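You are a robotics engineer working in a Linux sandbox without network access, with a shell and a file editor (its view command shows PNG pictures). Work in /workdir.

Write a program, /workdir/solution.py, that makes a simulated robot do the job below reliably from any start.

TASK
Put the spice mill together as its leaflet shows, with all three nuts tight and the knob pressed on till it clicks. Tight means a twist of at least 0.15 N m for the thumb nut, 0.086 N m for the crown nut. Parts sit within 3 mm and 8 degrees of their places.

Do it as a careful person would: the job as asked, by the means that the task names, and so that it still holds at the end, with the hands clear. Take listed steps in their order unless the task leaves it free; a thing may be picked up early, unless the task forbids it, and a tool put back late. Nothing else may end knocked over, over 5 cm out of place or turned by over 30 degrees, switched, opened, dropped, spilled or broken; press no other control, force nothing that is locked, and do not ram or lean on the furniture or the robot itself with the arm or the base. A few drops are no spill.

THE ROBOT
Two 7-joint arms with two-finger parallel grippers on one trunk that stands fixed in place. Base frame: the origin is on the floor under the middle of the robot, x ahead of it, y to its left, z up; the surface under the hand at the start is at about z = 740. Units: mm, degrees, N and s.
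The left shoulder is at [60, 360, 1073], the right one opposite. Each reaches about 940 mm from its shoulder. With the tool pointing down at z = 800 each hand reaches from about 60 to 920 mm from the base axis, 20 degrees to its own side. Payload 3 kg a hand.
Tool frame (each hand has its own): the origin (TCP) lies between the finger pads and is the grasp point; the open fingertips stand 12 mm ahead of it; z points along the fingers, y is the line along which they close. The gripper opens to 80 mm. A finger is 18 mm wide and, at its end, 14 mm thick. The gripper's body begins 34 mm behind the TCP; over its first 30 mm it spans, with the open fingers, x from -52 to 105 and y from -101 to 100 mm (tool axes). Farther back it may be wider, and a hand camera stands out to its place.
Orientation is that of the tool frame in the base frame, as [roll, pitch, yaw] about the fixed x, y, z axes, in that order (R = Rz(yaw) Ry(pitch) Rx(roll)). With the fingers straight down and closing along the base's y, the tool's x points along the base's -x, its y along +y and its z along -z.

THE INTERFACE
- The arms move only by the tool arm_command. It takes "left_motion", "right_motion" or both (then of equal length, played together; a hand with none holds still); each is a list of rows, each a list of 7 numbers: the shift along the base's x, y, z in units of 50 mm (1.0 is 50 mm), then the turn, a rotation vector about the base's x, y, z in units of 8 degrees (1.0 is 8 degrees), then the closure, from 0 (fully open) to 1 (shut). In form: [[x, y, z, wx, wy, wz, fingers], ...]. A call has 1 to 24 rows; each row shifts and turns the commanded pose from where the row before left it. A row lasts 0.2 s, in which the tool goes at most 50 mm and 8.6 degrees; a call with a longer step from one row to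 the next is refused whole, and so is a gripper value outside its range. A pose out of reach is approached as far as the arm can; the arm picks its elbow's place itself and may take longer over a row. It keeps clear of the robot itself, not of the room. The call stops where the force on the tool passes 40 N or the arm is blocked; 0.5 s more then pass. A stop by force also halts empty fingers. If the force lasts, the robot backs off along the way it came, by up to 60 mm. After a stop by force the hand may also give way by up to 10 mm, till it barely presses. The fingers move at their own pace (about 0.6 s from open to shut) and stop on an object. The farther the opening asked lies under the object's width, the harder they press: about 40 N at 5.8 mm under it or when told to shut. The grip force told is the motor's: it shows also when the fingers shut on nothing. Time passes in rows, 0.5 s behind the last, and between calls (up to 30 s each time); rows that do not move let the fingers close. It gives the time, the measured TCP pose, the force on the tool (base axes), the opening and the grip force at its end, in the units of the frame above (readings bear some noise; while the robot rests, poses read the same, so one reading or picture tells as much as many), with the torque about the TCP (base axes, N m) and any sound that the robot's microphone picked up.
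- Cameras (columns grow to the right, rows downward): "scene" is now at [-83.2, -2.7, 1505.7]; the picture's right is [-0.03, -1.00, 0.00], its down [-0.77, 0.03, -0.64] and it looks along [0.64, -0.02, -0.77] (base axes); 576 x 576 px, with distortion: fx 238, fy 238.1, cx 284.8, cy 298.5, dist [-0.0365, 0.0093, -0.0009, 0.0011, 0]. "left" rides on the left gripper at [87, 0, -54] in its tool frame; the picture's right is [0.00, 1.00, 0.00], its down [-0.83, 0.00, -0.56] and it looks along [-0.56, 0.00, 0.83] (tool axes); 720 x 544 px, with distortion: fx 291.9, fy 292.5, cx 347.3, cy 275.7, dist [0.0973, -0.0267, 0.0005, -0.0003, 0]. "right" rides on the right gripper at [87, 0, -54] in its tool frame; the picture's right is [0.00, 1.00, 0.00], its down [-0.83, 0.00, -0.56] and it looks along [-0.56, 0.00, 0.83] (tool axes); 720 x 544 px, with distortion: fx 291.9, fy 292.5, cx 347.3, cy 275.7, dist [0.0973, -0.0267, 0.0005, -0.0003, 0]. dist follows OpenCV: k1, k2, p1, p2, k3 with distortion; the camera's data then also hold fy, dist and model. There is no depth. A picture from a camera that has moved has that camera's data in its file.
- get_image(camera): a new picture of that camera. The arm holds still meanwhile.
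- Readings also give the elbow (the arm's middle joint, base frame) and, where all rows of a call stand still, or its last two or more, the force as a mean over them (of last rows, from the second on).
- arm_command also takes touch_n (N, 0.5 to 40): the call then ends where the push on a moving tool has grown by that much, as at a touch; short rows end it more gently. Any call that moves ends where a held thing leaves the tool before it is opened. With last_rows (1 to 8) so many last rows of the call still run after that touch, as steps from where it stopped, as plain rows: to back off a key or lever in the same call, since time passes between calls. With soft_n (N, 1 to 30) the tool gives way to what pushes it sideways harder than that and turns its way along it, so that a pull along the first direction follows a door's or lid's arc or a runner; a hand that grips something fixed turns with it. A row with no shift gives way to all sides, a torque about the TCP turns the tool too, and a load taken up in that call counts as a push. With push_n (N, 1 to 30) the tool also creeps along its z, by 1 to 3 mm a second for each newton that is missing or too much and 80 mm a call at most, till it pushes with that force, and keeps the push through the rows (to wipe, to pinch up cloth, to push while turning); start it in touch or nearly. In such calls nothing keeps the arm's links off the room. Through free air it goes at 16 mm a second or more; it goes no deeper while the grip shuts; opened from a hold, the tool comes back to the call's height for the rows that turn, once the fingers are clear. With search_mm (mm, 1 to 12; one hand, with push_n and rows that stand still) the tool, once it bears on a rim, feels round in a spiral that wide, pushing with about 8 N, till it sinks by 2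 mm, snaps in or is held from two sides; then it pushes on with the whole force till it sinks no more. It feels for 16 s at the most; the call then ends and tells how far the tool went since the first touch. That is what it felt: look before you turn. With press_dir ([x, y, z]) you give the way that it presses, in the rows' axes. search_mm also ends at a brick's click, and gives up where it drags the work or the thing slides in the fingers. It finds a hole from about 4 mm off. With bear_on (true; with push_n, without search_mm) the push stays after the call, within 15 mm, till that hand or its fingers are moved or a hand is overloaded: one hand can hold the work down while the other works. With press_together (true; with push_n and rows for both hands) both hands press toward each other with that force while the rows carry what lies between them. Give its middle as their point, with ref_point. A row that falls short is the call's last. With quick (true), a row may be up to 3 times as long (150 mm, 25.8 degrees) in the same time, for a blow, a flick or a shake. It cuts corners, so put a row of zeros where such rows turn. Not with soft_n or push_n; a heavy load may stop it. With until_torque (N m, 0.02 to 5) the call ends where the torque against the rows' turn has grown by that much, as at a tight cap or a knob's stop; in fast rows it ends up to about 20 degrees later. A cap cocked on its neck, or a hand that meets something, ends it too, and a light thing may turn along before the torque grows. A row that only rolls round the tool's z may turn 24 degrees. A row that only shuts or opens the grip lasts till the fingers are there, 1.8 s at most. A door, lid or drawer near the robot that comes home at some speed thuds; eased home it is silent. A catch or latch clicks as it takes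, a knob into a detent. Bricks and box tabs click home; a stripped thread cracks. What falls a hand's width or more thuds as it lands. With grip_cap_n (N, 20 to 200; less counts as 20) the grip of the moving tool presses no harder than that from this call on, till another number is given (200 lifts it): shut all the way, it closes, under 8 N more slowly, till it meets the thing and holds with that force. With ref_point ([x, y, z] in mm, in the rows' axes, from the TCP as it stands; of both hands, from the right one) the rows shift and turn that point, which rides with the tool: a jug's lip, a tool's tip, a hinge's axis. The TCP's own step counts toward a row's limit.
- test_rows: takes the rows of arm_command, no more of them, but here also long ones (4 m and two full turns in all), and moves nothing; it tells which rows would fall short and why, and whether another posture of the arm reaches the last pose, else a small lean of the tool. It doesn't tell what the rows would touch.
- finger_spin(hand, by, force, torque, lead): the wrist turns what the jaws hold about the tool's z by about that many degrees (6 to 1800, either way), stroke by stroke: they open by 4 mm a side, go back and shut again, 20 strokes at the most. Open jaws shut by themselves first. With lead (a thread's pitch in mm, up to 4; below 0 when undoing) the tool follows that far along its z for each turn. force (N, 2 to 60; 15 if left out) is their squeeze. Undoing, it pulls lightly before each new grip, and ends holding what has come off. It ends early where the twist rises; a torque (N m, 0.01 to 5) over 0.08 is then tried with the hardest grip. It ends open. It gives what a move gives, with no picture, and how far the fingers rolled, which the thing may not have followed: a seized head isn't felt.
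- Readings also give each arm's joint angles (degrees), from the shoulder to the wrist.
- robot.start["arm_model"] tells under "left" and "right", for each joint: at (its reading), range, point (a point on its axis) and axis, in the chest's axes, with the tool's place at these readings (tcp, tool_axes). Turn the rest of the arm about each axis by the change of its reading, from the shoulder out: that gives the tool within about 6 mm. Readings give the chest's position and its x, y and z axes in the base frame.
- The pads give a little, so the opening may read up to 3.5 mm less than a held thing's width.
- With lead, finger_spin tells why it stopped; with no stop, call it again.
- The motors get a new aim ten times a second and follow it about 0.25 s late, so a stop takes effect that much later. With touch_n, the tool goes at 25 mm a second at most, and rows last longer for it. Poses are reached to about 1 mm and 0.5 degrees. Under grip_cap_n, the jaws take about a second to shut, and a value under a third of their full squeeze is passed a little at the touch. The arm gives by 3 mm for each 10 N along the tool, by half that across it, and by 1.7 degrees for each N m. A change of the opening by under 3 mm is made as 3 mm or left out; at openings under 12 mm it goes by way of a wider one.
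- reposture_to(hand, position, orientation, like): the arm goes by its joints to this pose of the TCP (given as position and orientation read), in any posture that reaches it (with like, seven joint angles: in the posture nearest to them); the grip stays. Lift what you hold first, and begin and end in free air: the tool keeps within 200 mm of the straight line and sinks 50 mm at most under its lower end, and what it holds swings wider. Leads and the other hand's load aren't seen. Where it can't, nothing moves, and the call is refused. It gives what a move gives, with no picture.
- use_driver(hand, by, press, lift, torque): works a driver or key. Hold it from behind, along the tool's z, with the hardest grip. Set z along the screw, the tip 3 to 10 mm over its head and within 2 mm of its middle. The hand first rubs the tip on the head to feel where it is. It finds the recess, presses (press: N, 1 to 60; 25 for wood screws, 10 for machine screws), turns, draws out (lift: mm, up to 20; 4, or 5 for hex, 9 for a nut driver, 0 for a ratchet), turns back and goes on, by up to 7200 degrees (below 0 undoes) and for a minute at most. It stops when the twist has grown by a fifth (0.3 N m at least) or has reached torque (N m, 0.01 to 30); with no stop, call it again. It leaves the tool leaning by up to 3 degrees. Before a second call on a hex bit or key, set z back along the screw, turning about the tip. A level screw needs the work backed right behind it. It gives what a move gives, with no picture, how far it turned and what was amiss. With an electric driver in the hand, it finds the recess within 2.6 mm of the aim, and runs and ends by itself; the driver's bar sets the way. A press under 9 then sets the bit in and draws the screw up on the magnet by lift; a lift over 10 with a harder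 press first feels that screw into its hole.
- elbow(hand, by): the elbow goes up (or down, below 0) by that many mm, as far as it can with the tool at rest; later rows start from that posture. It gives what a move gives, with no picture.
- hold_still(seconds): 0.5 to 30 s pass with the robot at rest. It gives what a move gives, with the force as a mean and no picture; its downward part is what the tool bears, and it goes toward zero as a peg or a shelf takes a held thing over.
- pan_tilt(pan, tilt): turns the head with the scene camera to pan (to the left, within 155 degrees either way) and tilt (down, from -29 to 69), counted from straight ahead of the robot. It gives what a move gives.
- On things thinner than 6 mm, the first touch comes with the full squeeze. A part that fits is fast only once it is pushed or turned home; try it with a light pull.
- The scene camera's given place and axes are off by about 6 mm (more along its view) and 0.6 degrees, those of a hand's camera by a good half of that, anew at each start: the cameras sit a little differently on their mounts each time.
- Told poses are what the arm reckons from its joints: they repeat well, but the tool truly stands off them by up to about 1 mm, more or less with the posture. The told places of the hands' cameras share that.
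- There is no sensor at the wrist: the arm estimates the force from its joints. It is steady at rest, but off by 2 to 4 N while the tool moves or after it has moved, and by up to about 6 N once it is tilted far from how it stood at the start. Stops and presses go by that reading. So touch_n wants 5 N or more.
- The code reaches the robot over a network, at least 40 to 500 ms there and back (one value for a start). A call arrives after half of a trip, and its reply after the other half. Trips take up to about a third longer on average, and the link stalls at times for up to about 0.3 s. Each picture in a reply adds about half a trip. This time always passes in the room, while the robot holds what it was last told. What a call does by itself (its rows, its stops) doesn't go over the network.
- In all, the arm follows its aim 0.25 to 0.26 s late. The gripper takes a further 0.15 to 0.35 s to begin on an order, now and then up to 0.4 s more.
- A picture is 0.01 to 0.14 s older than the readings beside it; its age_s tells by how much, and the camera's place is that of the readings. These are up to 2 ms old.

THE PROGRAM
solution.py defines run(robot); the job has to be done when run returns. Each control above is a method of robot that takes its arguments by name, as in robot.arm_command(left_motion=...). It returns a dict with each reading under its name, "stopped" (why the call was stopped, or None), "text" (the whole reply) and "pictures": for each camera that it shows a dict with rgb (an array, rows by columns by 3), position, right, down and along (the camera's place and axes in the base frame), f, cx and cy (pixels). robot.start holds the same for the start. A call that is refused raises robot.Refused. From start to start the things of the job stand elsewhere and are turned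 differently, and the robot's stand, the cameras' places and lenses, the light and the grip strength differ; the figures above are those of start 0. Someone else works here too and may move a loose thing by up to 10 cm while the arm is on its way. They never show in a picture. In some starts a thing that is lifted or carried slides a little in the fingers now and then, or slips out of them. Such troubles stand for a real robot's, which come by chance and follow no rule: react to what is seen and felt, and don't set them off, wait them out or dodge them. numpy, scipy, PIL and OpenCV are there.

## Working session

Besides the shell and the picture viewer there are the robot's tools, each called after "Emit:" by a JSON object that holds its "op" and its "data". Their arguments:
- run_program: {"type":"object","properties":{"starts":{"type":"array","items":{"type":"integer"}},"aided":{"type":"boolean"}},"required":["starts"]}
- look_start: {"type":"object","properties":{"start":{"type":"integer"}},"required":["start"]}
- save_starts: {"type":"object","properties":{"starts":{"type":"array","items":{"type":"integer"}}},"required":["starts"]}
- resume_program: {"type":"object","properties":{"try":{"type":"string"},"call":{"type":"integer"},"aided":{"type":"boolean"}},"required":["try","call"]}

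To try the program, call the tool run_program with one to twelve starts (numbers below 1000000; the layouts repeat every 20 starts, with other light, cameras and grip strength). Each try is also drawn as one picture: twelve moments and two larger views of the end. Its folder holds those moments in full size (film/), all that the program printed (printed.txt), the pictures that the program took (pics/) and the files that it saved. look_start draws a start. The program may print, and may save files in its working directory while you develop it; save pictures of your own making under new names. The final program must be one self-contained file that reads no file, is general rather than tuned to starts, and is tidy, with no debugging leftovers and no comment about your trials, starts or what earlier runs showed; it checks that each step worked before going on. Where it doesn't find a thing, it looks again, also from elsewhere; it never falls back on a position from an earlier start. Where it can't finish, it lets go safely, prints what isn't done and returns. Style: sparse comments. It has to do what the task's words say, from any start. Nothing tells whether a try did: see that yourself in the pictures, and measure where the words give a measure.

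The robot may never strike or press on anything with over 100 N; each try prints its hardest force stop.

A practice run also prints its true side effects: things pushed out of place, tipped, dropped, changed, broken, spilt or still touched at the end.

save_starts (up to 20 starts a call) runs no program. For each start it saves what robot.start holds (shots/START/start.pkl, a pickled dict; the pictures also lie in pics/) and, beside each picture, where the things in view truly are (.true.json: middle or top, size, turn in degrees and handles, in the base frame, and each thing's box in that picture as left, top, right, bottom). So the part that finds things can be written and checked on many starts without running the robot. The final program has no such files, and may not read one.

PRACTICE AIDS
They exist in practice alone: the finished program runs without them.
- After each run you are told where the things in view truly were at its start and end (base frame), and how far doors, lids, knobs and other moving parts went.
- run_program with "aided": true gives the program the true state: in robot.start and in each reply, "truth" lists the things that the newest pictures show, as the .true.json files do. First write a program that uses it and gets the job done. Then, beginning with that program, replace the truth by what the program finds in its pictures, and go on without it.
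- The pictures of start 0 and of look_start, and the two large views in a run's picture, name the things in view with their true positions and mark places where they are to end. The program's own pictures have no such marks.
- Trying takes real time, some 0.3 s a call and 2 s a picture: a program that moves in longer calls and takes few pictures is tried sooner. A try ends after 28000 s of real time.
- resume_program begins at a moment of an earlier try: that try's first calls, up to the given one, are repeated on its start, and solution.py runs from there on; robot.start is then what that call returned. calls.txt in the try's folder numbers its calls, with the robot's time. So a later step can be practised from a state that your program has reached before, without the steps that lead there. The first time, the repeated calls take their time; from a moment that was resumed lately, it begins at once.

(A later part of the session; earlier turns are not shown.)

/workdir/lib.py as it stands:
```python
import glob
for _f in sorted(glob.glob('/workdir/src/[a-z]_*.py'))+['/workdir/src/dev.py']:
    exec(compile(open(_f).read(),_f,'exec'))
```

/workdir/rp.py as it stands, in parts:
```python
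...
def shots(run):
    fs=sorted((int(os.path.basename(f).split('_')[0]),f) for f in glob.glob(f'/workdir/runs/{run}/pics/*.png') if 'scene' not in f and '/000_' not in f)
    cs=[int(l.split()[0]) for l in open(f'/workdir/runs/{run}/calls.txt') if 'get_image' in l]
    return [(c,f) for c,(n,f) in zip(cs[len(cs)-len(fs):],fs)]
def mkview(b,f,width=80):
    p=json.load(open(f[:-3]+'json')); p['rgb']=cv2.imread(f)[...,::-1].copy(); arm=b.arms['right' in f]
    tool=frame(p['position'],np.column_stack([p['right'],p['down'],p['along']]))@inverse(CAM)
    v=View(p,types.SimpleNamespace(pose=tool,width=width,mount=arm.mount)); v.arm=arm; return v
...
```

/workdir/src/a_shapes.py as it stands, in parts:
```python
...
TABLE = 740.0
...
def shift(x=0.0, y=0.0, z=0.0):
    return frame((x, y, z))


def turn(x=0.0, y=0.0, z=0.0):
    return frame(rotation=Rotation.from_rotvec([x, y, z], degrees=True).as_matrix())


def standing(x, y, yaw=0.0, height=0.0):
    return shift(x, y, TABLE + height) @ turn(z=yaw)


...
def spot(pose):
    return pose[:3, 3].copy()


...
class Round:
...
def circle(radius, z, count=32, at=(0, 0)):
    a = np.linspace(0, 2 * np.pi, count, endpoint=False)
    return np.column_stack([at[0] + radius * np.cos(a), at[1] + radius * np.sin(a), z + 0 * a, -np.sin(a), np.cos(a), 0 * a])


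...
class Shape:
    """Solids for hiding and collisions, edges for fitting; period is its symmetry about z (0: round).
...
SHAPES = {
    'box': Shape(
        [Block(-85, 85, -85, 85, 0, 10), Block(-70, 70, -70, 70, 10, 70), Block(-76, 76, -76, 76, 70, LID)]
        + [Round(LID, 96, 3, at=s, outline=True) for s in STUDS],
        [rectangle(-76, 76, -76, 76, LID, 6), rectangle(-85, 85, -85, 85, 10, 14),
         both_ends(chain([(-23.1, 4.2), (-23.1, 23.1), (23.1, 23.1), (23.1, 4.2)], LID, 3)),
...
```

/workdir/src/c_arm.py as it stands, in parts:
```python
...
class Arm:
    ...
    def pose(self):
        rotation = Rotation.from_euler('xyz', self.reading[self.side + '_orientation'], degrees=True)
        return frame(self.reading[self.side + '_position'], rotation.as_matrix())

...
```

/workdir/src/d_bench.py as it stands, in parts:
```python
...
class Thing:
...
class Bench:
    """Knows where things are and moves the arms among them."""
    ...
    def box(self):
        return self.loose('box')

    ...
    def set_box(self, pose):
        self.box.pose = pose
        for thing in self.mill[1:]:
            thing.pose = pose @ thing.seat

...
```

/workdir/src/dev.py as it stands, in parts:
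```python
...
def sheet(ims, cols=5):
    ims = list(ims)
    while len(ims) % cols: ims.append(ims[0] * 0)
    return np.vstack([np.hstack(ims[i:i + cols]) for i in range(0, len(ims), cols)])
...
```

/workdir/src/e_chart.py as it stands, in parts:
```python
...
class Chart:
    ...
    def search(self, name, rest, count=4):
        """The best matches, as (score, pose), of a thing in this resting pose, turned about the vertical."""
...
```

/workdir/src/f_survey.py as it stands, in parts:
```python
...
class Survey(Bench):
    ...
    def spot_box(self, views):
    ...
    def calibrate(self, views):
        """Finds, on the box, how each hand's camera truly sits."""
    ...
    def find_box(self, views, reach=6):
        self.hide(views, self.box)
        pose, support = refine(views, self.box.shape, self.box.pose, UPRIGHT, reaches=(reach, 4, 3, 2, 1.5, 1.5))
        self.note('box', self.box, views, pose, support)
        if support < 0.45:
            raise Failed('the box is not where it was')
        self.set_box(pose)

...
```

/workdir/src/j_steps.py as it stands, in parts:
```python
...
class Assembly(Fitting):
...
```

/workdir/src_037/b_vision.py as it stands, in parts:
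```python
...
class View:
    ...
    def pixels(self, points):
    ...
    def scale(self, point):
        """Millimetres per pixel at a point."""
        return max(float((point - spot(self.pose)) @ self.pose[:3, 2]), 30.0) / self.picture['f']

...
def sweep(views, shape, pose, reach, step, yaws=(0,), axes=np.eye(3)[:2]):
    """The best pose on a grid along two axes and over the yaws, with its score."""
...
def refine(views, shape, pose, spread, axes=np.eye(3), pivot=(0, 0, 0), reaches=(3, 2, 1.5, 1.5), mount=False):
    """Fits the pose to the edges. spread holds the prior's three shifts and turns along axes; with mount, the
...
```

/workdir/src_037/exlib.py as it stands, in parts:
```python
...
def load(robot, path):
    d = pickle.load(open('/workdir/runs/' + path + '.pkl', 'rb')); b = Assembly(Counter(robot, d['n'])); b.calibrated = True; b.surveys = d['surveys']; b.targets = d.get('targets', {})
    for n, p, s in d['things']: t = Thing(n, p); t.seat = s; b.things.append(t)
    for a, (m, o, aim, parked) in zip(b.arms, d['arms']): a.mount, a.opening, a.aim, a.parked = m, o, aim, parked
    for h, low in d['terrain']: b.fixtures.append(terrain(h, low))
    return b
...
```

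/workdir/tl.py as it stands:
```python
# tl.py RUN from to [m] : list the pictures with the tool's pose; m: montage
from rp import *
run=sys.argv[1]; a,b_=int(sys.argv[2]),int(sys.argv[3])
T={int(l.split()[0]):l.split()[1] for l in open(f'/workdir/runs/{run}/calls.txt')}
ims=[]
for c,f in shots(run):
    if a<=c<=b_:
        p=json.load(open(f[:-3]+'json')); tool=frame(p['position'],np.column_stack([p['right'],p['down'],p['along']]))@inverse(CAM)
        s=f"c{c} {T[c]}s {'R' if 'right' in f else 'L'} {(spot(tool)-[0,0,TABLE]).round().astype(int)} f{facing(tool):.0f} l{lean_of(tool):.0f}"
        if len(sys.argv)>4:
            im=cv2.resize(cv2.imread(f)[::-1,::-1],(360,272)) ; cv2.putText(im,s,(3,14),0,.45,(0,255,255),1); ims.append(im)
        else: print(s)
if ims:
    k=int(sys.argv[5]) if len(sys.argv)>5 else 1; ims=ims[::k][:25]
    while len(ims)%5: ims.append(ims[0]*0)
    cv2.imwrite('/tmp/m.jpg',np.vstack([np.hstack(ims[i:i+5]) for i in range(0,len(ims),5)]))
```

```bash
cd /workdir && python3 - <<'E'
import cv2,glob,numpy as np
fs=sorted(glob.glob('runs/038_start45/film/*.png'))
ims=[]
for f in fs:
    im=cv2.imread(f); print(im.shape,end='')
    h=im.shape[0]; s=h/576
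    c=cv2.resize(im[int(210*s):int(390*s),int(170*s):int(410*s)],(480,360),interpolation=cv2.INTER_CUBIC); cv2.putText(c,f[-12:],(3,14),0,.5,(0,255,255),1); ims.append(c)
cv2.imwrite('/tmp/m.jpg',np.vstack([np.hstack(ims[i:i+4]) for i in range(0,12,4)]))
E
python3 tl.py 038_start45 315 2100 | awk '{printf "%s; ", $0} NR%4==0{print ""}' | sed 's/  */ /g' | cut -c1-200 | head -70
```

```text
(400, 640, 3)(400, 640, 3)(400, 640, 3)(400, 640, 3)(400, 640, 3)(400, 640, 3)(400, 640, 3)(400, 640, 3)(400, 640, 3)(400, 640, 3)(400, 640, 3)(400, 640, 3)c315 512.3s L [731 265 45] f1 l1; c318 516.9s L [686 0 227] f55 l1; c374 603.6s L [500 279 260] f-20 l24; c376 605.8s L [701 279 260] f-20 l12; 
c378 608.1s L [701 39 260] f-20 l12; c380 610.5s L [500 39 260] f-20 l24; c384 618.7s R [ 500 -281 260] f20 l24; c386 620.9s R [ 700 -280 260] f20 l12; 
c388 623.3s R [700 -41 260] f20 l12; c390 626.2s R [501 -40 260] f20 l24; c392 632.1s R [546 22 191] f30 l1; c394 634.4s R [ 680 -109 216] f30 l25; 
c396 637.8s R [669 -11 202] f90 l1; c398 642.0s R [670 -12 201] f-30 l1; c402 651.0s L [636 131 191] f-30 l1; c404 653.2s L [590 -50 216] f-30 l25; 
c406 656.8s L [669 9 201] f30 l1; c408 661.0s L [669 8 201] f-90 l1; c410 671.7s L [850 321 111] f-72 l1; c412 674.7s L [851 321 111] f-3 l1; 
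c414 678.1s L [759 33 189] f45 l1; c416 681.1s L [760 32 190] f-25 l1; c418 684.6s L [760 0 189] f43 l1; c420 687.6s L [760 -1 189] f-27 l1; 
c422 692.2s L [520 329 260] f0 l24; c424 694.4s L [720 329 260] f-0 l12; c426 696.9s L [720 88 260] f0 l12; c428 699.1s L [519 89 260] f0 l24; 
c432 705.9s R [ 521 -331 260] f-0 l24; c434 708.2s R [ 721 -331 260] f-0 l12; c436 711.4s R [721 -92 260] f-0 l12; c438 714.3s R [521 -91 260] f-0 l24; 
c440 721.3s R [547 22 191] f30 l1; c442 724.2s R [ 679 -109 216] f30 l25; c444 727.8s R [669 -11 201] f90 l1; c446 732.0s R [669 -12 201] f-30 l1; 
c450 741.0s L [635 131 192] f-30 l1; c452 743.4s L [588 -50 216] f-30 l25; c454 746.8s L [668 9 202] f30 l1; c456 751.1s L [668 8 201] f-90 l1; 
c459 760.6s L [852 321 112] f-73 l1; c461 763.6s L [853 322 112] f-3 l1; c463 767.8s L [418 320 112] f64 l1; c465 770.8s L [419 320 111] f-6 l1; 
c467 774.3s L [447 320 112] f-75 l1; c469 777.4s L [448 320 112] f-5 l1; c473 787.5s R [762 -3 190] f-43 l1; c475 790.5s R [762 -2 189] f27 l1; 
c477 795.1s R [ 470 -370 260] f-20 l24; c479 797.5s R [ 671 -370 260] f-20 l12; c481 800.0s R [ 671 -130 260] f-20 l12; c483 802.1s R [ 470 -130 260] f-20 l24; 
c487 808.8s L [469 368 260] f20 l24; c489 811.0s L [670 369 260] f20 l12; c491 813.5s L [670 128 259] f20 l12; c493 815.7s L [470 129 259] f20 l24; 
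c495 822.5s L [635 130 190] f-30 l1; c497 824.6s L [589 -51 215] f-30 l25; c499 828.0s L [668 8 201] f30 l1; c501 832.2s L [668 7 201] f-90 l1; 
c505 842.0s R [546 23 190] f29 l1; c507 844.4s R [ 679 -108 215] f30 l25; c509 847.8s R [669 -10 200] f90 l1; c512 853.1s R [670 -11 201] f-30 l1; 
c515 865.9s L [417 322 111] f64 l1; c517 868.9s L [417 321 112] f-6 l1; c519 873.4s L [850 321 112] f-73 l1; c521 876.4s L [850 322 111] f-3 l1; 
c523 881.0s L [444 320 111] f64 l1; c525 884.0s L [445 319 112] f-6 l1; c527 888.0s L [757 33 189] f45 l1; c529 891.0s L [757 32 190] f-25 l1; 
c531 894.7s L [732 150 180] f5 l1; c533 898.1s L [731 148 95] f-65 l1; c543 908.2s L [733 150 49] f-65 l1; c547 914.5s L [418 117 93] f-65 l1; 
c555 923.4s L [418 117 181] f-45 l1; c557 926.9s L [418 117 90] f25 l1; c564 934.6s L [419 118 45] f25 l1; c568 940.4s L [685 -3 228] f55 l1; 
c581 954.5s L [687 0 190] f55 l1; c585 963.9s R [ 719 -311 180] f-40 l1; c587 967.3s R [ 719 -310 64] f30 l1; c597 977.9s R [ 718 -310 19] f30 l1; 
c600 982.9s R [640 -68 202] f55 l1; c684 1145.8s R [638 -69 195] f-234 l1; c687 1149.9s R [639 -69 195] f55 l1; c689 1154.2s R [ 823 -214 180] f-245 l1; 
c691 1157.8s R [ 824 -213 63] f45 l1; c701 1167.7s R [ 824 -212 18] f45 l1; c704 1173.3s R [438 -20 64] f75 l1; c712 1188.7s L [440 -21 180] f-5 l1; 
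c714 1192.1s L [440 -21 64] f-75 l1; c723 1201.5s L [438 -22 18] f-75 l1; c727 1207.1s L [734 65 202] f-125 l1; c808 1363.3s L [734 66 196] f-196 l1; 
c810 1366.3s L [734 65 196] f-126 l1; c813 1376.0s R [504 -2 181] f-25 l1; c816 1380.3s R [504 -2 59] f45 l1; c826 1389.9s R [506 -2 13] f45 l1; 
c830 1395.3s R [713 -67 197] f24 l1; c844 1409.8s R [685 -1 190] f24 l1; c847 1418.5s L [584 132 181] f10 l1; c849 1422.1s L [584 131 59] f-60 l1; 
c859 1432.4s L [584 131 14] f-60 l1; c863 1437.9s L [645 -58 198] f-36 l1; c872 1447.2s L [685 -1 191] f-36 l1; c874 1450.0s L [684 -1 196] f-100 l1; 
c876 1453.1s L [685 -1 195] f-30 l1; c879 1461.7s R [ 651 -257 180] f-43 l1; c881 1465.1s R [ 652 -256 59] f27 l1; c888 1473.1s R [ 652 -256 14] f27 l1; 
c896 1481.6s R [ 500 -279 260] f20 l24; c898 1483.8s R [ 701 -279 260] f20 l12; c900 1486.4s R [700 -40 260] f20 l12; c902 1488.6s R [500 -39 260] f20 l24; 
c906 1496.2s L [501 280 260] f-20 l24; c908 1498.4s L [701 280 260] f-20 l12; c910 1500.8s L [701 40 260] f-20 l12; c912 1503.0s L [501 41 260] f-20 l24; 
c914 1509.3s L [636 132 192] f-30 l1; c916 1511.7s L [589 -49 216] f-30 l25; c918 1515.2s L [669 10 201] f30 l1; c920 1519.4s L [669 9 201] f-90 l1; 
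c923 1528.6s R [546 23 191] f30 l1; c926 1531.9s R [ 680 -108 216] f30 l25; c928 1535.3s R [669 -9 201] f90 l1; c931 1540.6s R [670 -10 201] f-30 l1; 
c934 1557.6s L [851 321 111] f67 l1; c936 1560.6s L [851 321 112] f-3 l1; c938 1565.1s L [520 329 260] f-0 l24; c940 1567.3s L [720 329 260] f0 l12; 
c942 1569.7s L [720 88 261] f-0 l12; c944 1571.9s L [520 90 260] f0 l24; c948 1578.9s R [ 521 -329 260] f-0 l24; c950 1581.1s R [ 721 -329 260] f-0 l12; 
c952 1583.5s R [721 -88 260] f-0 l12; c954 1585.7s R [520 -89 260] f-0 l24; c956 1591.9s R [546 24 191] f30 l1; c958 1594.2s R [ 679 -107 215] f30 l25; 
c960 1597.6s R [669 -9 201] f90 l1; c963 1603.1s R [670 -10 201] f-30 l1; c966 1611.6s L [635 131 190] f-30 l1; c968 1614.5s L [589 -50 215] f-30 l25; 
c970 1618.0s L [668 9 200] f30 l1; c972 1622.2s L [668 8 200] f-90 l1; c975 1630.8s L [422 321 111] f-76 l1; c977 1633.8s L [422 321 112] f-6 l1; 
c979 1637.3s L [449 321 111] f-75 l1; c981 1640.3s L [450 321 111] f-6 l1; c983 1644.6s L [470 370 259] f20 l24; c985 1646.9s L [670 370 259] f20 l12; 
c987 1649.3s L [670 130 260] f20 l12; c989 1651.5s L [470 130 259] f20 l24; c993 1659.0s R [ 471 -368 260] f-20 l24; c995 1661.4s R [ 671 -368 260] f-20 l12; 
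c997 1664.0s R [ 671 -128 260] f-20 l12; c999 1666.1s R [ 471 -128 260] f-20 l24; c1001 1673.2s R [546 25 190] f30 l1; c1003 1675.5s R [ 679 -107 215] f30 l25; 
c1005 1678.9s R [669 -8 200] f90 l1; c1007 1683.1s R [669 -10 201] f-30 l1; c1010 1691.5s L [636 132 190] f-30 l1; c1012 1693.7s L [589 -49 215] f-30 l25; 
c1014 1697.2s L [668 10 200] f30 l1; c1016 1702.2s L [668 9 201] f-90 l1; c1019 1711.0s L [417 321 111] f-76 l1; c1021 1714.0s L [418 322 111] f-6 l1; 
c1023 1717.5s L [445 322 111] f-76 l1; c1025 1720.5s L [446 322 111] f-6 l1; c1027 1724.9s L [850 324 111] f-73 l1; c1029 1727.9s L [851 324 111] f-2 l1; 
c1031 1731.4s L [759 22 189] f44 l1; c1033 1734.4s L [759 22 189] f-26 l1; c1035 1738.4s L [685 0 195] f40 l1; c1037 1741.4s L [686 0 195] f-30 l1; 
c1041 1751.5s R [ 657 -253 180] f-43 l1; c1043 1755.0s R [ 658 -252 59] f27 l1; c1053 1765.7s R [ 656 -255 13] f27 l1; c1057 1772.2s R [638 -52 197] f-238 l1; 
c1073 1789.3s R [687 2 195] f-260 l1; c1075 1792.3s R [689 2 195] f30 l1; c1077 1796.2s R [ 690 -187 181] f-25 l1; c1079 1799.6s R [ 689 -187 60] f44 l1; 
c1089 1810.5s R [ 688 -189 15] f45 l1; c1092 1814.7s R [700 -67 198] f9 l1; c1104 1826.6s R [686 -1 191] f9 l1; c1106 1829.2s R [688 1 196] f-40 l1; 
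c1108 1832.2s R [688 1 195] f30 l1; c1112 1842.2s L [686 0 195] f40 l1; c1114 1845.1s L [686 0 195] f-30 l1; c1230 2055.2s L [685 -2 195] f-100 l1; 
c1232 2058.1s L [685 -2 195] f-30 l1; c1235 2067.9s R [ 757 -138 180] f38 l1; c1237 2071.5s R [ 756 -137 63] f-252 l1; c1244 2080.0s R [ 755 -138 18] f-251 l1; 
c1247 2084.9s R [482 2 63] f78 l1; c1257 2103.4s L [469 3 183] f58 l24; c1260 2108.3s L [469 2 66] f-12 l24; c1266 2115.9s L [472 6 21] f-13 l24; 
c1277 2130.5s L [501 280 260] f-20 l24; c1279 2132.7s L [701 279 259] f-20 l12; c1282 2136.5s L [701 39 259] f-20 l12; c1285 2140.1s L [501 39 260] f-20 l24; 
c1289 2148.6s R [ 500 -279 260] f20 l24; c1291 2150.8s R [ 700 -280 261] f20 l12; c1293 2154.0s R [701 -39 260] f20 l12; c1295 2156.2s R [500 -39 260] f20 l24; 
c1297 2162.3s R [545 23 191] f30 l1; c1299 2164.5s R [ 679 -108 216] f30 l25; c1301 2167.9s R [669 -10 201] f90 l1; c1304 2173.3s R [669 -11 201] f-30 l1; 
c1308 2182.1s L [637 131 190] f-30 l1; c1311 2185.5s L [590 -50 215] f-30 l25; c1314 2189.9s L [670 9 201] f30 l1; c1317 2195.7s L [669 8 201] f-90 l1; 
c1320 2209.9s L [851 321 111] f-73 l1; c1323 2214.2s L [852 321 111] f-3 l1; c1326 2220.9s L [399 79 113] f30 l1; c1329 2226.0s L [398 79 114] f-40 l1; 
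c1331 2234.5s L [521 329 260] f0 l24; c1333 2236.7s L [721 329 260] f0 l12; c1336 2241.1s L [721 90 260] f0 l12; c1339 2245.4s L [521 89 260] f0 l24; 
c1344 2253.3s R [ 520 -329 260] f-0 l24; c1346 2255.6s R [ 720 -329 260] f0 l12; c1348 2258.1s R [721 -89 260] f-0 l12; c1350 2260.3s R [521 -89 260] f-0 l24; 
c1352 2266.0s R [545 24 191] f30 l1; c1354 2268.3s R [ 678 -108 215] f30 l25; c1356 2271.8s R [668 -9 201] f90 l1; c1358 2275.9s R [669 -10 201] f-30 l1; 
c1362 2285.1s L [637 131 190] f-30 l1; c1365 2288.8s L [590 -50 215] f-30 l25; c1368 2293.6s L [670 9 200] f30 l1; c1371 2299.2s L [669 8 201] f-90 l1; 
c1374 2307.2s L [422 321 112] f-76 l1; c1376 2310.2s L [423 321 111] f-6 l1; c1378 2313.6s L [450 321 111] f-76 l1; c1380 2316.5s L [451 321 111] f-5 l1; 
c1382 2320.6s L [852 322 111] f-73 l1; c1385 2324.9s L [852 324 111] f-3 l1; c1388 2331.1s L [471 370 259] f20 l24; c1391 2335.6s L [671 371 260] f20 l12; 
c1394 2339.8s L [670 131 260] f20 l12; c1396 2342.0s L [470 130 260] f20 l24; c1400 2348.5s R [ 470 -368 260] f-20 l24; c1402 2350.7s R [ 670 -369 261] f-20 l12; 
c1404 2353.2s R [ 670 -128 260] f-20 l12; c1406 2355.4s R [ 470 -128 260] f-20 l24; c1408 2361.8s R [545 25 191] f30 l1; c1410 2364.3s R [ 678 -106 216] f30 l25; 
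c1412 2367.7s R [668 -8 201] f90 l1; c1414 2371.9s R [668 -9 201] f-31 l1; c1417 2380.5s L [636 132 191] f-30 l1; c1419 2382.8s L [589 -49 216] f-30 l25; 
c1421 2386.3s L [669 10 201] f30 l1; c1423 2390.6s L [669 9 201] f-90 l1; c1426 2398.1s L [418 325 111] f-76 l1; c1428 2401.1s L [418 325 111] f-5 l1; 
c1430 2404.5s L [446 322 111] f-75 l1; c1432 2407.4s L [446 323 112] f-6 l1; c1434 2411.4s L [849 324 111] f-73 l1; c1436 2414.4s L [850 324 111] f-3 l1; 
c1438 2418.8s L [558 37 110] f37 l1; c1440 2421.8s L [558 37 111] f-33 l1; c1446 2433.9s L [500 281 260] f-20 l24; c1448 2436.0s L [700 281 259] f-20 l12; 
c1450 2438.6s L [700 40 260] f-20 l12; c1452 2441.5s L [500 40 259] f-20 l24; c1456 2449.0s R [ 501 -276 259] f20 l24; c1458 2451.9s R [ 701 -277 261] f20 l12; 
c1460 2454.4s R [700 -36 260] f20 l12; c1462 2456.8s R [500 -37 260] f20 l24; c1464 2462.7s R [546 26 191] f30 l1; c1467 2466.3s R [ 678 -106 216] f30 l25; 
c1469 2469.7s R [668 -7 200] f90 l1; c1471 2473.9s R [668 -8 201] f-30 l1; c1475 2483.3s L [637 132 190] f-30 l1; c1477 2486.3s L [590 -48 215] f-30 l25; 
```

View /tmp/m.jpg

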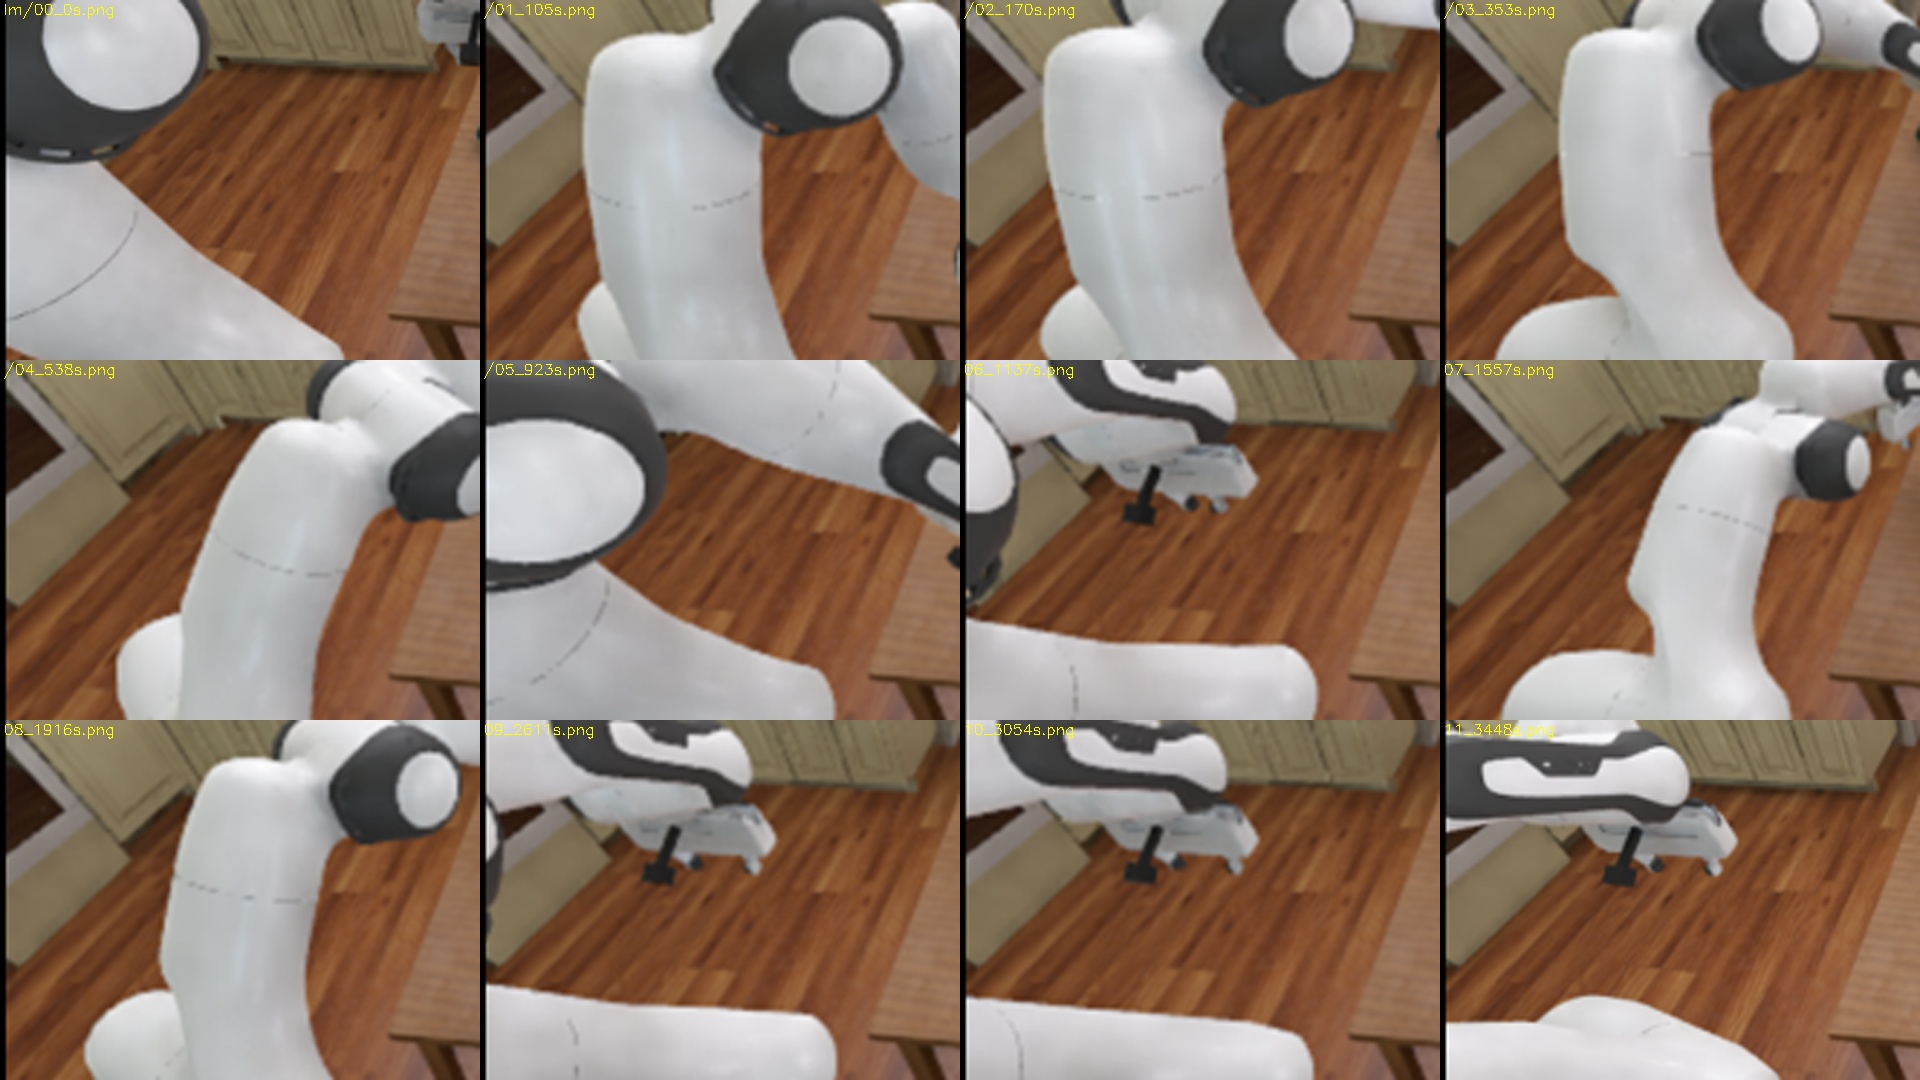

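```bash
cd /workdir && sed -i 's/ims=ims\[::k\]\[:25\]/ims=ims[::k][:20]/' tl.py && python3 tl.py 038_start45 300 378 m; sed -n 319,373p runs/038_start45/calls.txt | awk '{printf "%s:%s ", $1,$2}'
```

```text
319:518.0 320:519.4 321:520.4 322:521.5 323:522.5 324:523.5 325:524.5 326:526.3 327:527.4 328:531.5 329:532.6 330:537.5 331:538.6 332:555.8 333:557.2 334:558.2 335:559.2 336:560.5 337:561.9 338:562.9 339:563.9 340:565.0 341:566.5 342:567.5 343:568.5 344:569.7 345:571.1 346:572.1 347:573.1 348:574.3 349:575.7 350:576.7 351:577.7 352:579.0 353:580.4 354:581.4 355:582.4 356:583.6 357:584.5 358:585.3 359:586.7 360:587.9 361:588.7 362:589.9 363:591.1 364:592.9 365:593.7 366:594.5 367:595.7 368:596.5 369:597.7 370:598.6 371:599.6 372:600.8 373:603.5 
```

View /tmp/m.jpg

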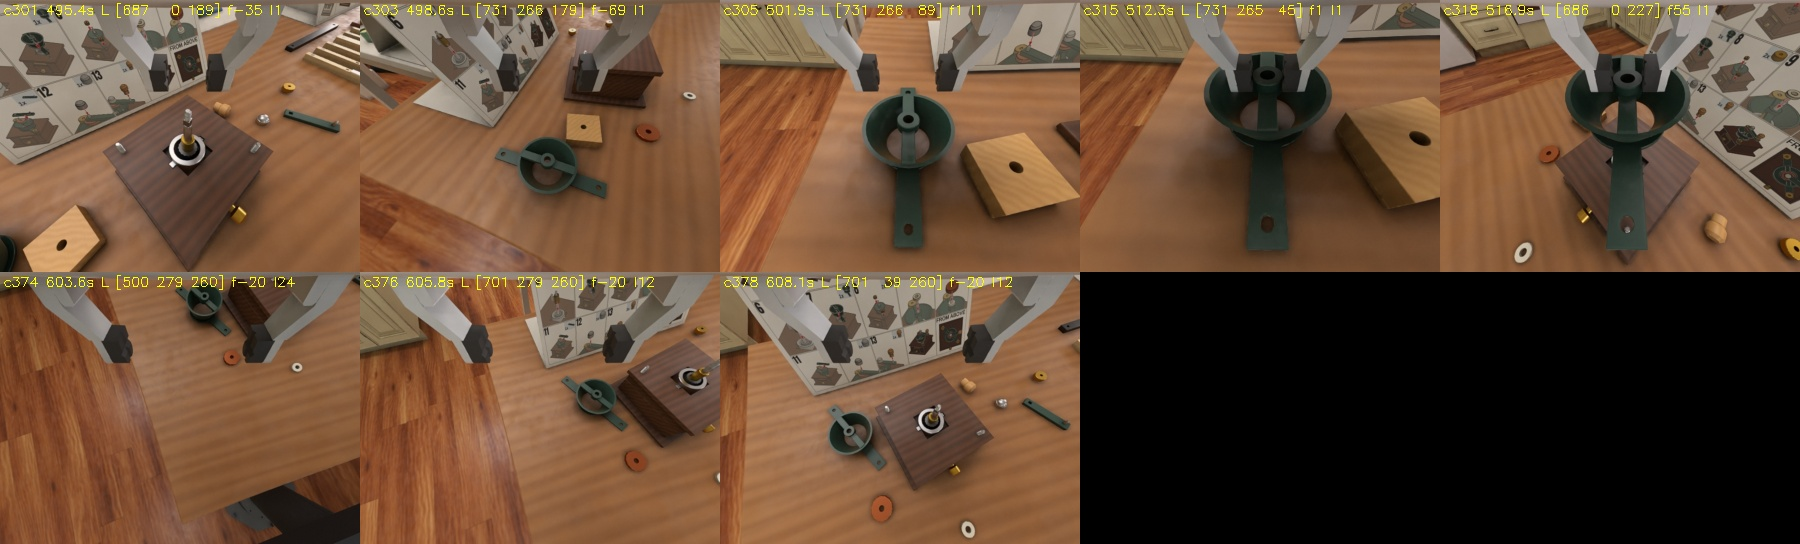

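```bash
cd /workdir && python3 tl.py 038_start47 690 1400 | grep -vE " 2(59|60|61)\]| 21[56]\] .* l25| 20[012]\] " | sed 's/  */ /g; s/ l1$//' | awk '{printf "%s; ", $0} NR%5==0{print ""}'
```

```text
c702 1177.2s L [620 121 189] f-32; c704 1179.4s L [569 -59 213] f-32 l25; c706 1183.0s L [651 -2 198] f28; c708 1187.3s L [650 -3 198] f-92; c713 1198.0s R [526 12 189] f30 l2; 
c715 1200.2s R [ 659 -120 213] f30 l24; c717 1203.7s R [649 -22 198] f90; c720 1209.2s R [649 -22 198] f-30; c722 1214.0s R [667 -13 195] f-40; c724 1217.1s R [667 -12 195] f30; 
c726 1221.1s R [ 649 -168 179] f29; c728 1225.3s R [ 649 -169 59] f-262; c738 1236.3s R [ 650 -169 14] f-261; c741 1241.1s R [459 -40 58] f69; c749 1252.0s R [467 -23 181] f-222; 
c751 1255.5s R [467 -23 59] f68; c756 1261.3s R [469 -23 14] f68; c759 1265.1s R [596 -26 198] f86; c771 1278.5s R [667 -12 195] f-260; c773 1281.5s R [668 -13 195] f30; 
c775 1285.1s R [ 721 -184 180] f-10; c777 1288.5s R [ 721 -182 61] f60; c787 1299.7s R [ 721 -183 15] f60; c790 1304.2s R [683 -81 198] f13; c855 1403.8s R [ 722 -187 57] f60; 
c862 1414.2s R [ 522 -334 257] f0 l24; c864 1416.5s R [ 721 -334 258] f-0 l12; c866 1419.1s R [722 -94 258] f-0 l12; c868 1421.5s R [522 -95 257] f-0 l24; c879 1440.6s L [620 121 188] f-32; 
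c881 1442.8s L [569 -58 214] f-32 l25; c883 1446.3s L [651 -2 199] f28; c885 1450.6s L [650 -3 198] f-92; c890 1461.9s R [528 8 186] f30; c892 1464.3s R [ 661 -124 210] f30 l25; 
c894 1467.8s R [650 -26 196] f89; c896 1472.0s R [651 -27 195] f-31; c898 1478.3s R [ 724 -192 178] f-11; c900 1481.9s R [ 724 -191 57] f60; c910 1492.6s R [ 723 -187 15] f60; 
c913 1497.1s R [684 -85 195] f13; c975 1586.3s R [ 724 -188 58] f59; c982 1597.4s R [ 471 -372 257] f-20 l24; c984 1599.8s R [ 670 -373 257] f-20 l12; c986 1602.4s R [ 671 -133 257] f-20 l12; 
c988 1604.6s R [ 470 -133 257] f-20 l24; c999 1624.8s L [619 120 188] f-32; c1001 1627.0s L [567 -58 213] f-32 l25; c1003 1630.5s L [650 -2 199] f28; c1005 1634.8s L [649 -2 199] f-92; 
c1010 1645.8s R [528 9 185] f30; c1012 1648.8s R [ 661 -123 211] f30 l25; c1014 1652.3s R [651 -25 196] f89; c1017 1657.5s R [651 -25 196] f-30; c1019 1663.4s R [ 726 -193 178] f-10; 
c1021 1667.0s R [ 725 -192 58] f60; c1031 1678.2s R [ 725 -190 15] f60; c1034 1682.7s R [684 -83 196] f13; c1093 1768.1s R [ 725 -193 58] f59; c1100 1778.3s R [ 501 -283 258] f20 l24; 
c1102 1780.5s R [ 702 -283 258] f20 l12; c1104 1783.1s R [701 -43 258] f20 l12; c1106 1785.5s R [501 -43 257] f20 l24; c1118 1806.6s L [620 121 189] f-31; c1121 1809.9s L [569 -58 214] f-32 l25; 
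c1124 1814.7s L [650 -1 199] f28; c1126 1818.9s L [650 -2 199] f-92; c1130 1828.4s R [529 9 186] f29; c1132 1830.6s R [ 662 -123 211] f30 l25; c1134 1834.1s R [651 -25 196] f89; 
c1137 1839.6s R [652 -26 196] f-31; c1139 1845.3s R [ 728 -197 178] f-11; c1141 1848.9s R [ 728 -196 58] f60; c1151 1859.5s R [ 726 -193 15] f60; c1154 1864.1s R [686 -83 195] f13; 
c1218 1954.6s R [ 726 -194 58] f60; c1243 1992.7s L [621 121 188] f-32; c1245 1995.1s L [569 -58 213] f-32 l24; c1247 1998.6s L [651 -1 198] f29; c1249 2002.8s L [650 -3 198] f-91; 
c1254 2013.8s R [526 11 188] f30; c1257 2017.5s R [ 659 -120 213] f30 l25; c1259 2021.0s R [649 -23 198] f-270; c1261 2025.2s R [649 -23 198] f-30; c1263 2030.7s R [ 725 -197 180] f-25; 
c1265 2034.1s R [ 725 -196 60] f45; c1273 2043.2s R [ 726 -195 16] f45; c1276 2047.3s R [681 -81 198] f13; 
```

```bash
cd /workdir && cat > cr.py <<'E'
# cr.py RUN x y z half calls... : crops round a point
from rp import *
run=sys.argv[1]; P=np.array([*map(float,sys.argv[2:5])])+[0,0,TABLE]; half=float(sys.argv[5]); cs=list(map(int,sys.argv[6:])); b=Assembly(R); ims=[]
for c,f in shots(run):
    if c in cs:
        v=mkview(b,f); m=v.pixels(P); s=180/(half/v.scale(P))
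        a=cv2.warpAffine(np.ascontiguousarray(v.picture['rgb'][...,::-1]),np.array([[-s,0,180+s*m[0]],[0,-s,180+s*m[1]]]),(360,360),flags=cv2.INTER_CUBIC)
        a=np.clip((a/255.)**.75*255,0,255).astype(np.uint8); cv2.putText(a,f'c{c}',(3,14),0,.5,(0,255,255),1); ims.append(a)
cv2.imwrite('/tmp/m.jpg',sheet(ims,min(len(ims),4)))
E
python3 cr.py 038_start47 667 -13 135 70 722 724 759 771 773 790 885 913; python3 tl.py 038_start47 500 690 | grep -vE " 2(59|60|61)\]| 21[56]\] .* l25| 20[012]\] " | sed 's/  */ /g; s/ l1$//' | awk '{printf "%s; ", $0} NR%5==0{print ""}'
```

```text
c500 850.5s L [713 60 194] f-193; c503 854.7s L [713 59 194] f-123; c505 858.4s L [544 211 180] f-115; c507 861.9s L [545 211 58] f-45; c517 872.0s L [545 211 14] f-45; 
c520 876.7s L [630 -68 196] f-33; c532 889.4s L [669 -8 191] f-33; c534 893.0s L [362 150 180] f10; c536 896.5s L [362 149 59] f-60; c546 907.1s L [362 149 14] f-60; 
c549 912.0s L [632 -67 197] f-33; c562 925.5s L [671 -8 191] f-33; c564 928.6s L [669 -9 196] f-101; c566 931.6s L [669 -8 195] f-31; c570 942.2s R [ 645 -154 180] f30; 
c572 945.6s R [ 645 -153 58] f-260; c582 956.6s R [ 644 -152 14] f-260; c585 960.6s R [598 0 197] f70; c607 1011.3s R [ 645 -153 59] f-260; c632 1051.2s L [623 125 188] f-31; 
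c634 1053.7s L [572 -56 213] f-31 l25; c636 1057.1s L [652 1 198] f29; c638 1061.4s L [652 0 198] f-91; c642 1071.0s R [530 14 188] f30; c644 1073.4s R [ 663 -118 213] f30 l25; 
c646 1077.0s R [652 -19 198] f90; c648 1081.3s R [653 -20 198] f-30; c650 1085.5s R [670 -10 195] f-40; c652 1088.6s R [670 -9 195] f30; c654 1091.9s R [ 647 -152 180] f30; 
c656 1095.5s R [ 646 -152 59] f-260; c661 1101.3s R [ 646 -152 14] f-260; c665 1106.2s R [598 -21 197] f86; c676 1135.6s R [ 646 -152 56] f-260; 
```

View /tmp/m.jpg

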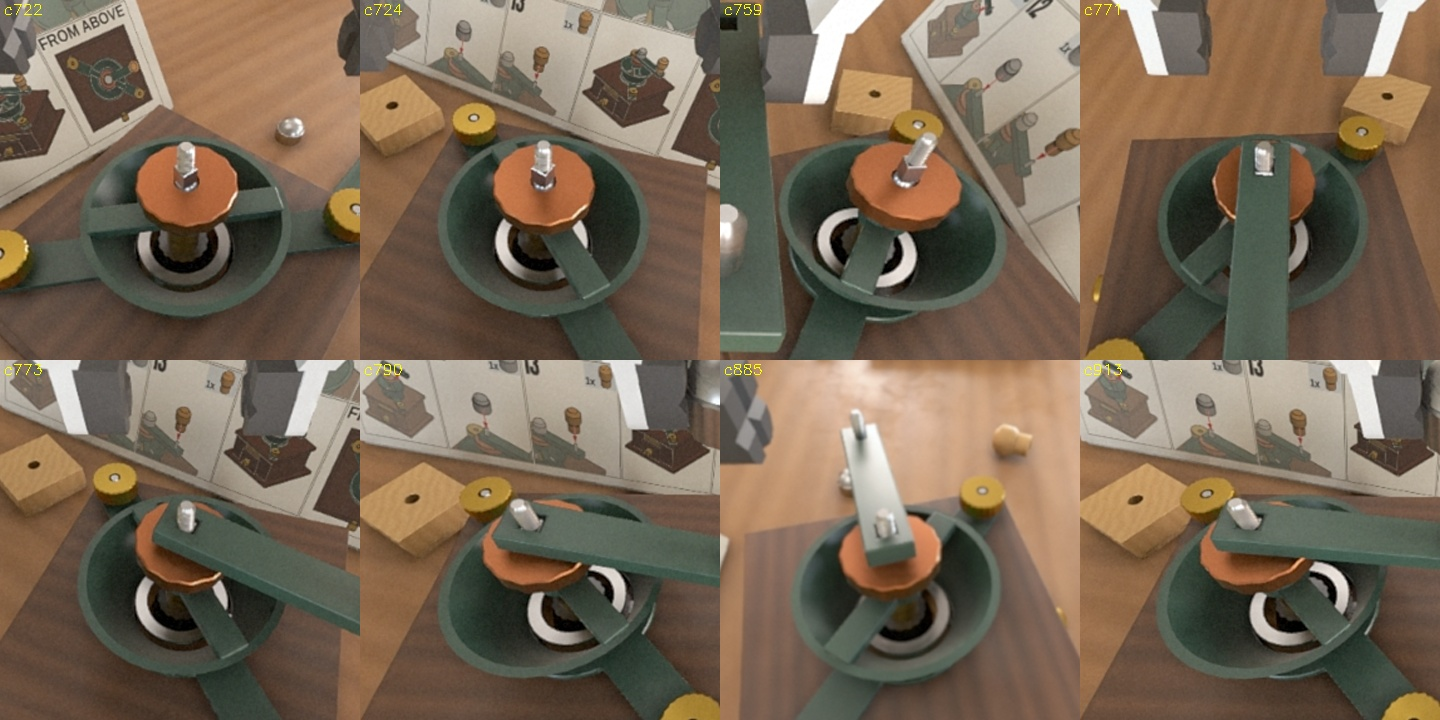

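```bash
cd /workdir && cat > an.py <<'E'
from rp import *
import pickle
def mounts(run):
    p=f'/workdir/pics/mount_{run}.pkl'
    if not os.path.exists(p):
        b=Assembly(R); fs=[f for n,f in shots(run)][:16]; Bench.note=lambda *a,**k:None
        vs=[mkview(b,f) for f in fs]; b.spot_box(vs[:8]); b.calibrate(vs); pickle.dump([a.mount for a in b.arms],open(p,'wb'))
    b=Assembly(R); Bench.note=lambda *a,**k:None
    for a,m in zip(b.arms,pickle.load(open(p,'rb'))): a.mount=m
    return b
def views(b,run,cs,width=40): d=dict(shots(run)); return [mkview(b,d[c],width) for c in cs]
def seat(b,name,s): t=Thing(name,b.box.pose@s); t.seat=s; b.things.append(t); return t
E
cat > a47.py <<'E'
from an import *
run='038_start47'; b=mounts(run)
b.things=[Thing('box',standing(667,-12,-87))]
for cs in ((564,566),(650,652),(722,724),(771,773),(790,),(913,),(1034,),(883,885),(894,896)):
    vs=views(b,run,cs); b.things=b.things[:1]
    b.set_box(sweep(vs,b.box.shape,b.box.pose,8,2,range(-20,21,2))[0])
    for n,z,y in (('hopper',78,-45),('collar',125,0)): seat(b,n,shift(z=z)@turn(z=y))
    b.find_box(vs,10)
    tip=Shape([Round(141,152,2.9,outline=True)],[circle(2.5,152,16)]); 
    for v in vs: v.hiders=[]
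    p,_=sweep(vs,tip,b.box.pose,4,.5); p,s=refine(vs,tip,p,(2,2,.3,.01,.01,.01),reaches=(2,1.5,1.5))
    c,s2=refine(vs,SHAPES['collar'],b.box.pose@shift(z=125),(2,2,.3,.01,.01,.01),reaches=(4,3,2,1.5,1.5))
    print(cs,fmt(b.box.pose),'tip',spot(p)-spot(b.box.pose),round(s,2),'collar',spot(c)-spot(b.box.pose),round(s2,2))
E
OMP_NUM_THREADS=1 python3 a47.py; sed -n 791,855p runs/038_start47/calls.txt | awk '{printf "%s:%s ", $1,$2}'
```

```text
(564, 566) [668.99 -7.93 -0.43 yaw -77.61 tilt 0.00] tip [-0.37 -0.73  0.15] 0.5 collar [  0.68   0.01 125.41] 0.64
(650, 652) [669.31 -8.98 -1.71 yaw -77.70 tilt 0.00] tip [-1.3  -0.58  0.27] 0.68 collar [ -0.64  -0.85 125.34] 0.64
(722, 724) [666.57 -12.69 -1.56 yaw -77.27 tilt 0.00] tip [-0.65 -0.42  0.07] 0.7 collar [ -0.36  -0.83 125.11] 0.6
(771, 773) [667.14 -12.46 -1.61 yaw -77.30 tilt 0.00] tip [ 0.01 -1.49  0.12] 0.72 collar [  0.74  -0.81 125.07] 0.35
(790,) [666.42 -12.89 -0.85 yaw -77.25 tilt 0.00] tip [ 0.73 -1.3   0.02] 0.73 collar [  1.     0.02 125.07] 0.36
(913,) [666.21 -13.21 -1.03 yaw -77.24 tilt 0.00] tip [ 0.93 -1.26  0.02] 0.77 collar [  0.71   0.21 125.07] 0.36
(1034,) [666.33 -12.93 -1.05 yaw -77.26 tilt 0.00] tip [ 1.05 -1.21  0.01] 0.77 collar [  0.35  -0.24 125.04] 0.35
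(883, 885) [666.15 -11.73 -0.50 yaw -77.14 tilt 0.00] tip [ 0.43 -1.83  0.15] 0.56 collar [  0.77  -0.55 125.29] 0.35
(894, 896) [667.00 -12.28 -1.72 yaw -77.24 tilt 0.00] tip [ 0.45 -1.69  0.14] 0.76 collar [ -0.07   0.02 125.29] 0.3
791:1305.6 792:1306.7 793:1307.7 794:1308.7 795:1309.7 796:1310.8 797:1311.8 798:1313.0 799:1314.3 800:1324.2 801:1325.0 802:1341.9 803:1343.3 804:1344.3 805:1345.4 806:1346.6 807:1348.0 808:1349.0 809:1350.1 810:1351.3 811:1352.7 812:1353.7 813:1354.8 814:1356.0 815:1357.4 816:1358.4 817:1359.5 818:1360.7 819:1362.1 820:1363.2 821:1364.2 822:1365.4 823:1366.8 824:1367.8 825:1368.9 826:1370.1 827:1371.5 828:1372.6 829:1373.6 830:1374.8 831:1376.2 832:1377.3 833:1378.3 834:1379.5 835:1381.0 836:1382.0 837:1383.0 838:1384.2 839:1385.7 840:1386.7 841:1387.7 842:1388.9 843:1390.3 844:1391.4 845:1392.4 846:1393.6 847:1395.0 848:1396.1 849:1397.1 850:1398.3 851:1399.2 852:1400.0 853:1401.0 854:1403.7 855:1403.8 
```

```bash
cd /workdir && for r in runs/03[456]_start*; do [ -f $r/log.txt ] && python3 - $r <<'E'
import sys,re
L=open(sys.argv[1]+'/log.txt').read().split('\n'); out=[];cur=[]
for l in L:
    m=re.search(r'c\d+ (sink|search|peck) (\S+)',l)
    if m: cur.append({'sink':'','search':'S','peck':'p'}[m[1]]+m[2])
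    m=re.match(r'=== done (\d+)',l)
    if 'TROUBLE' in l: cur.append('!')
    if m:
        if int(m[1]) in (2,6,13,14): out.append(f"{m[1]}:"+','.join(cur)[:75])
        cur=[]
if out: print(sys.argv[1][5:].replace('_start','/'),'  '.join(out))
E
done
```

```text
036/13 2:1.1  6:-0.0  13:18.3,17.3,S-0.5,-0.5  14:5.1,5.1,S0.3,0.3
036/14 2:1.4  6:-0.1  13:16.0,15.7,S15.8,15.2,S15.1,14.9,S15.1,15.1,S4.2,-0.6,!,-0.1  14:5.2,5.2,S0.6,0.6
036/15 2:1.9  6:34.3,1.5  13:6.7,6.7,S-0.5,-0.5  14:1.5
036/16 2:1.2  6:1.1  13:8.5,8.1,S0.5,0.4  14:2.1
036/17 2:0.8  6:0.3  13:-0.0  14:4.5,4.5,S-0.1,-0.1
036/18 2:1.1  6:32.7,32.7,S32.5,32.9,S32.8,33.1,33.1,32.8,32.8,32.7,32.7,32.3,32.4,32.3,32.  13:17.3,7.1,7.1,S-0.6,-0.6  14:1.1
036/19 2:1.2  6:-0.0  13:-0.3  14:1.3
036/3 2:0.8  6:0.4  13:8.7,8.7,S1.0,1.0  14:1.3
```

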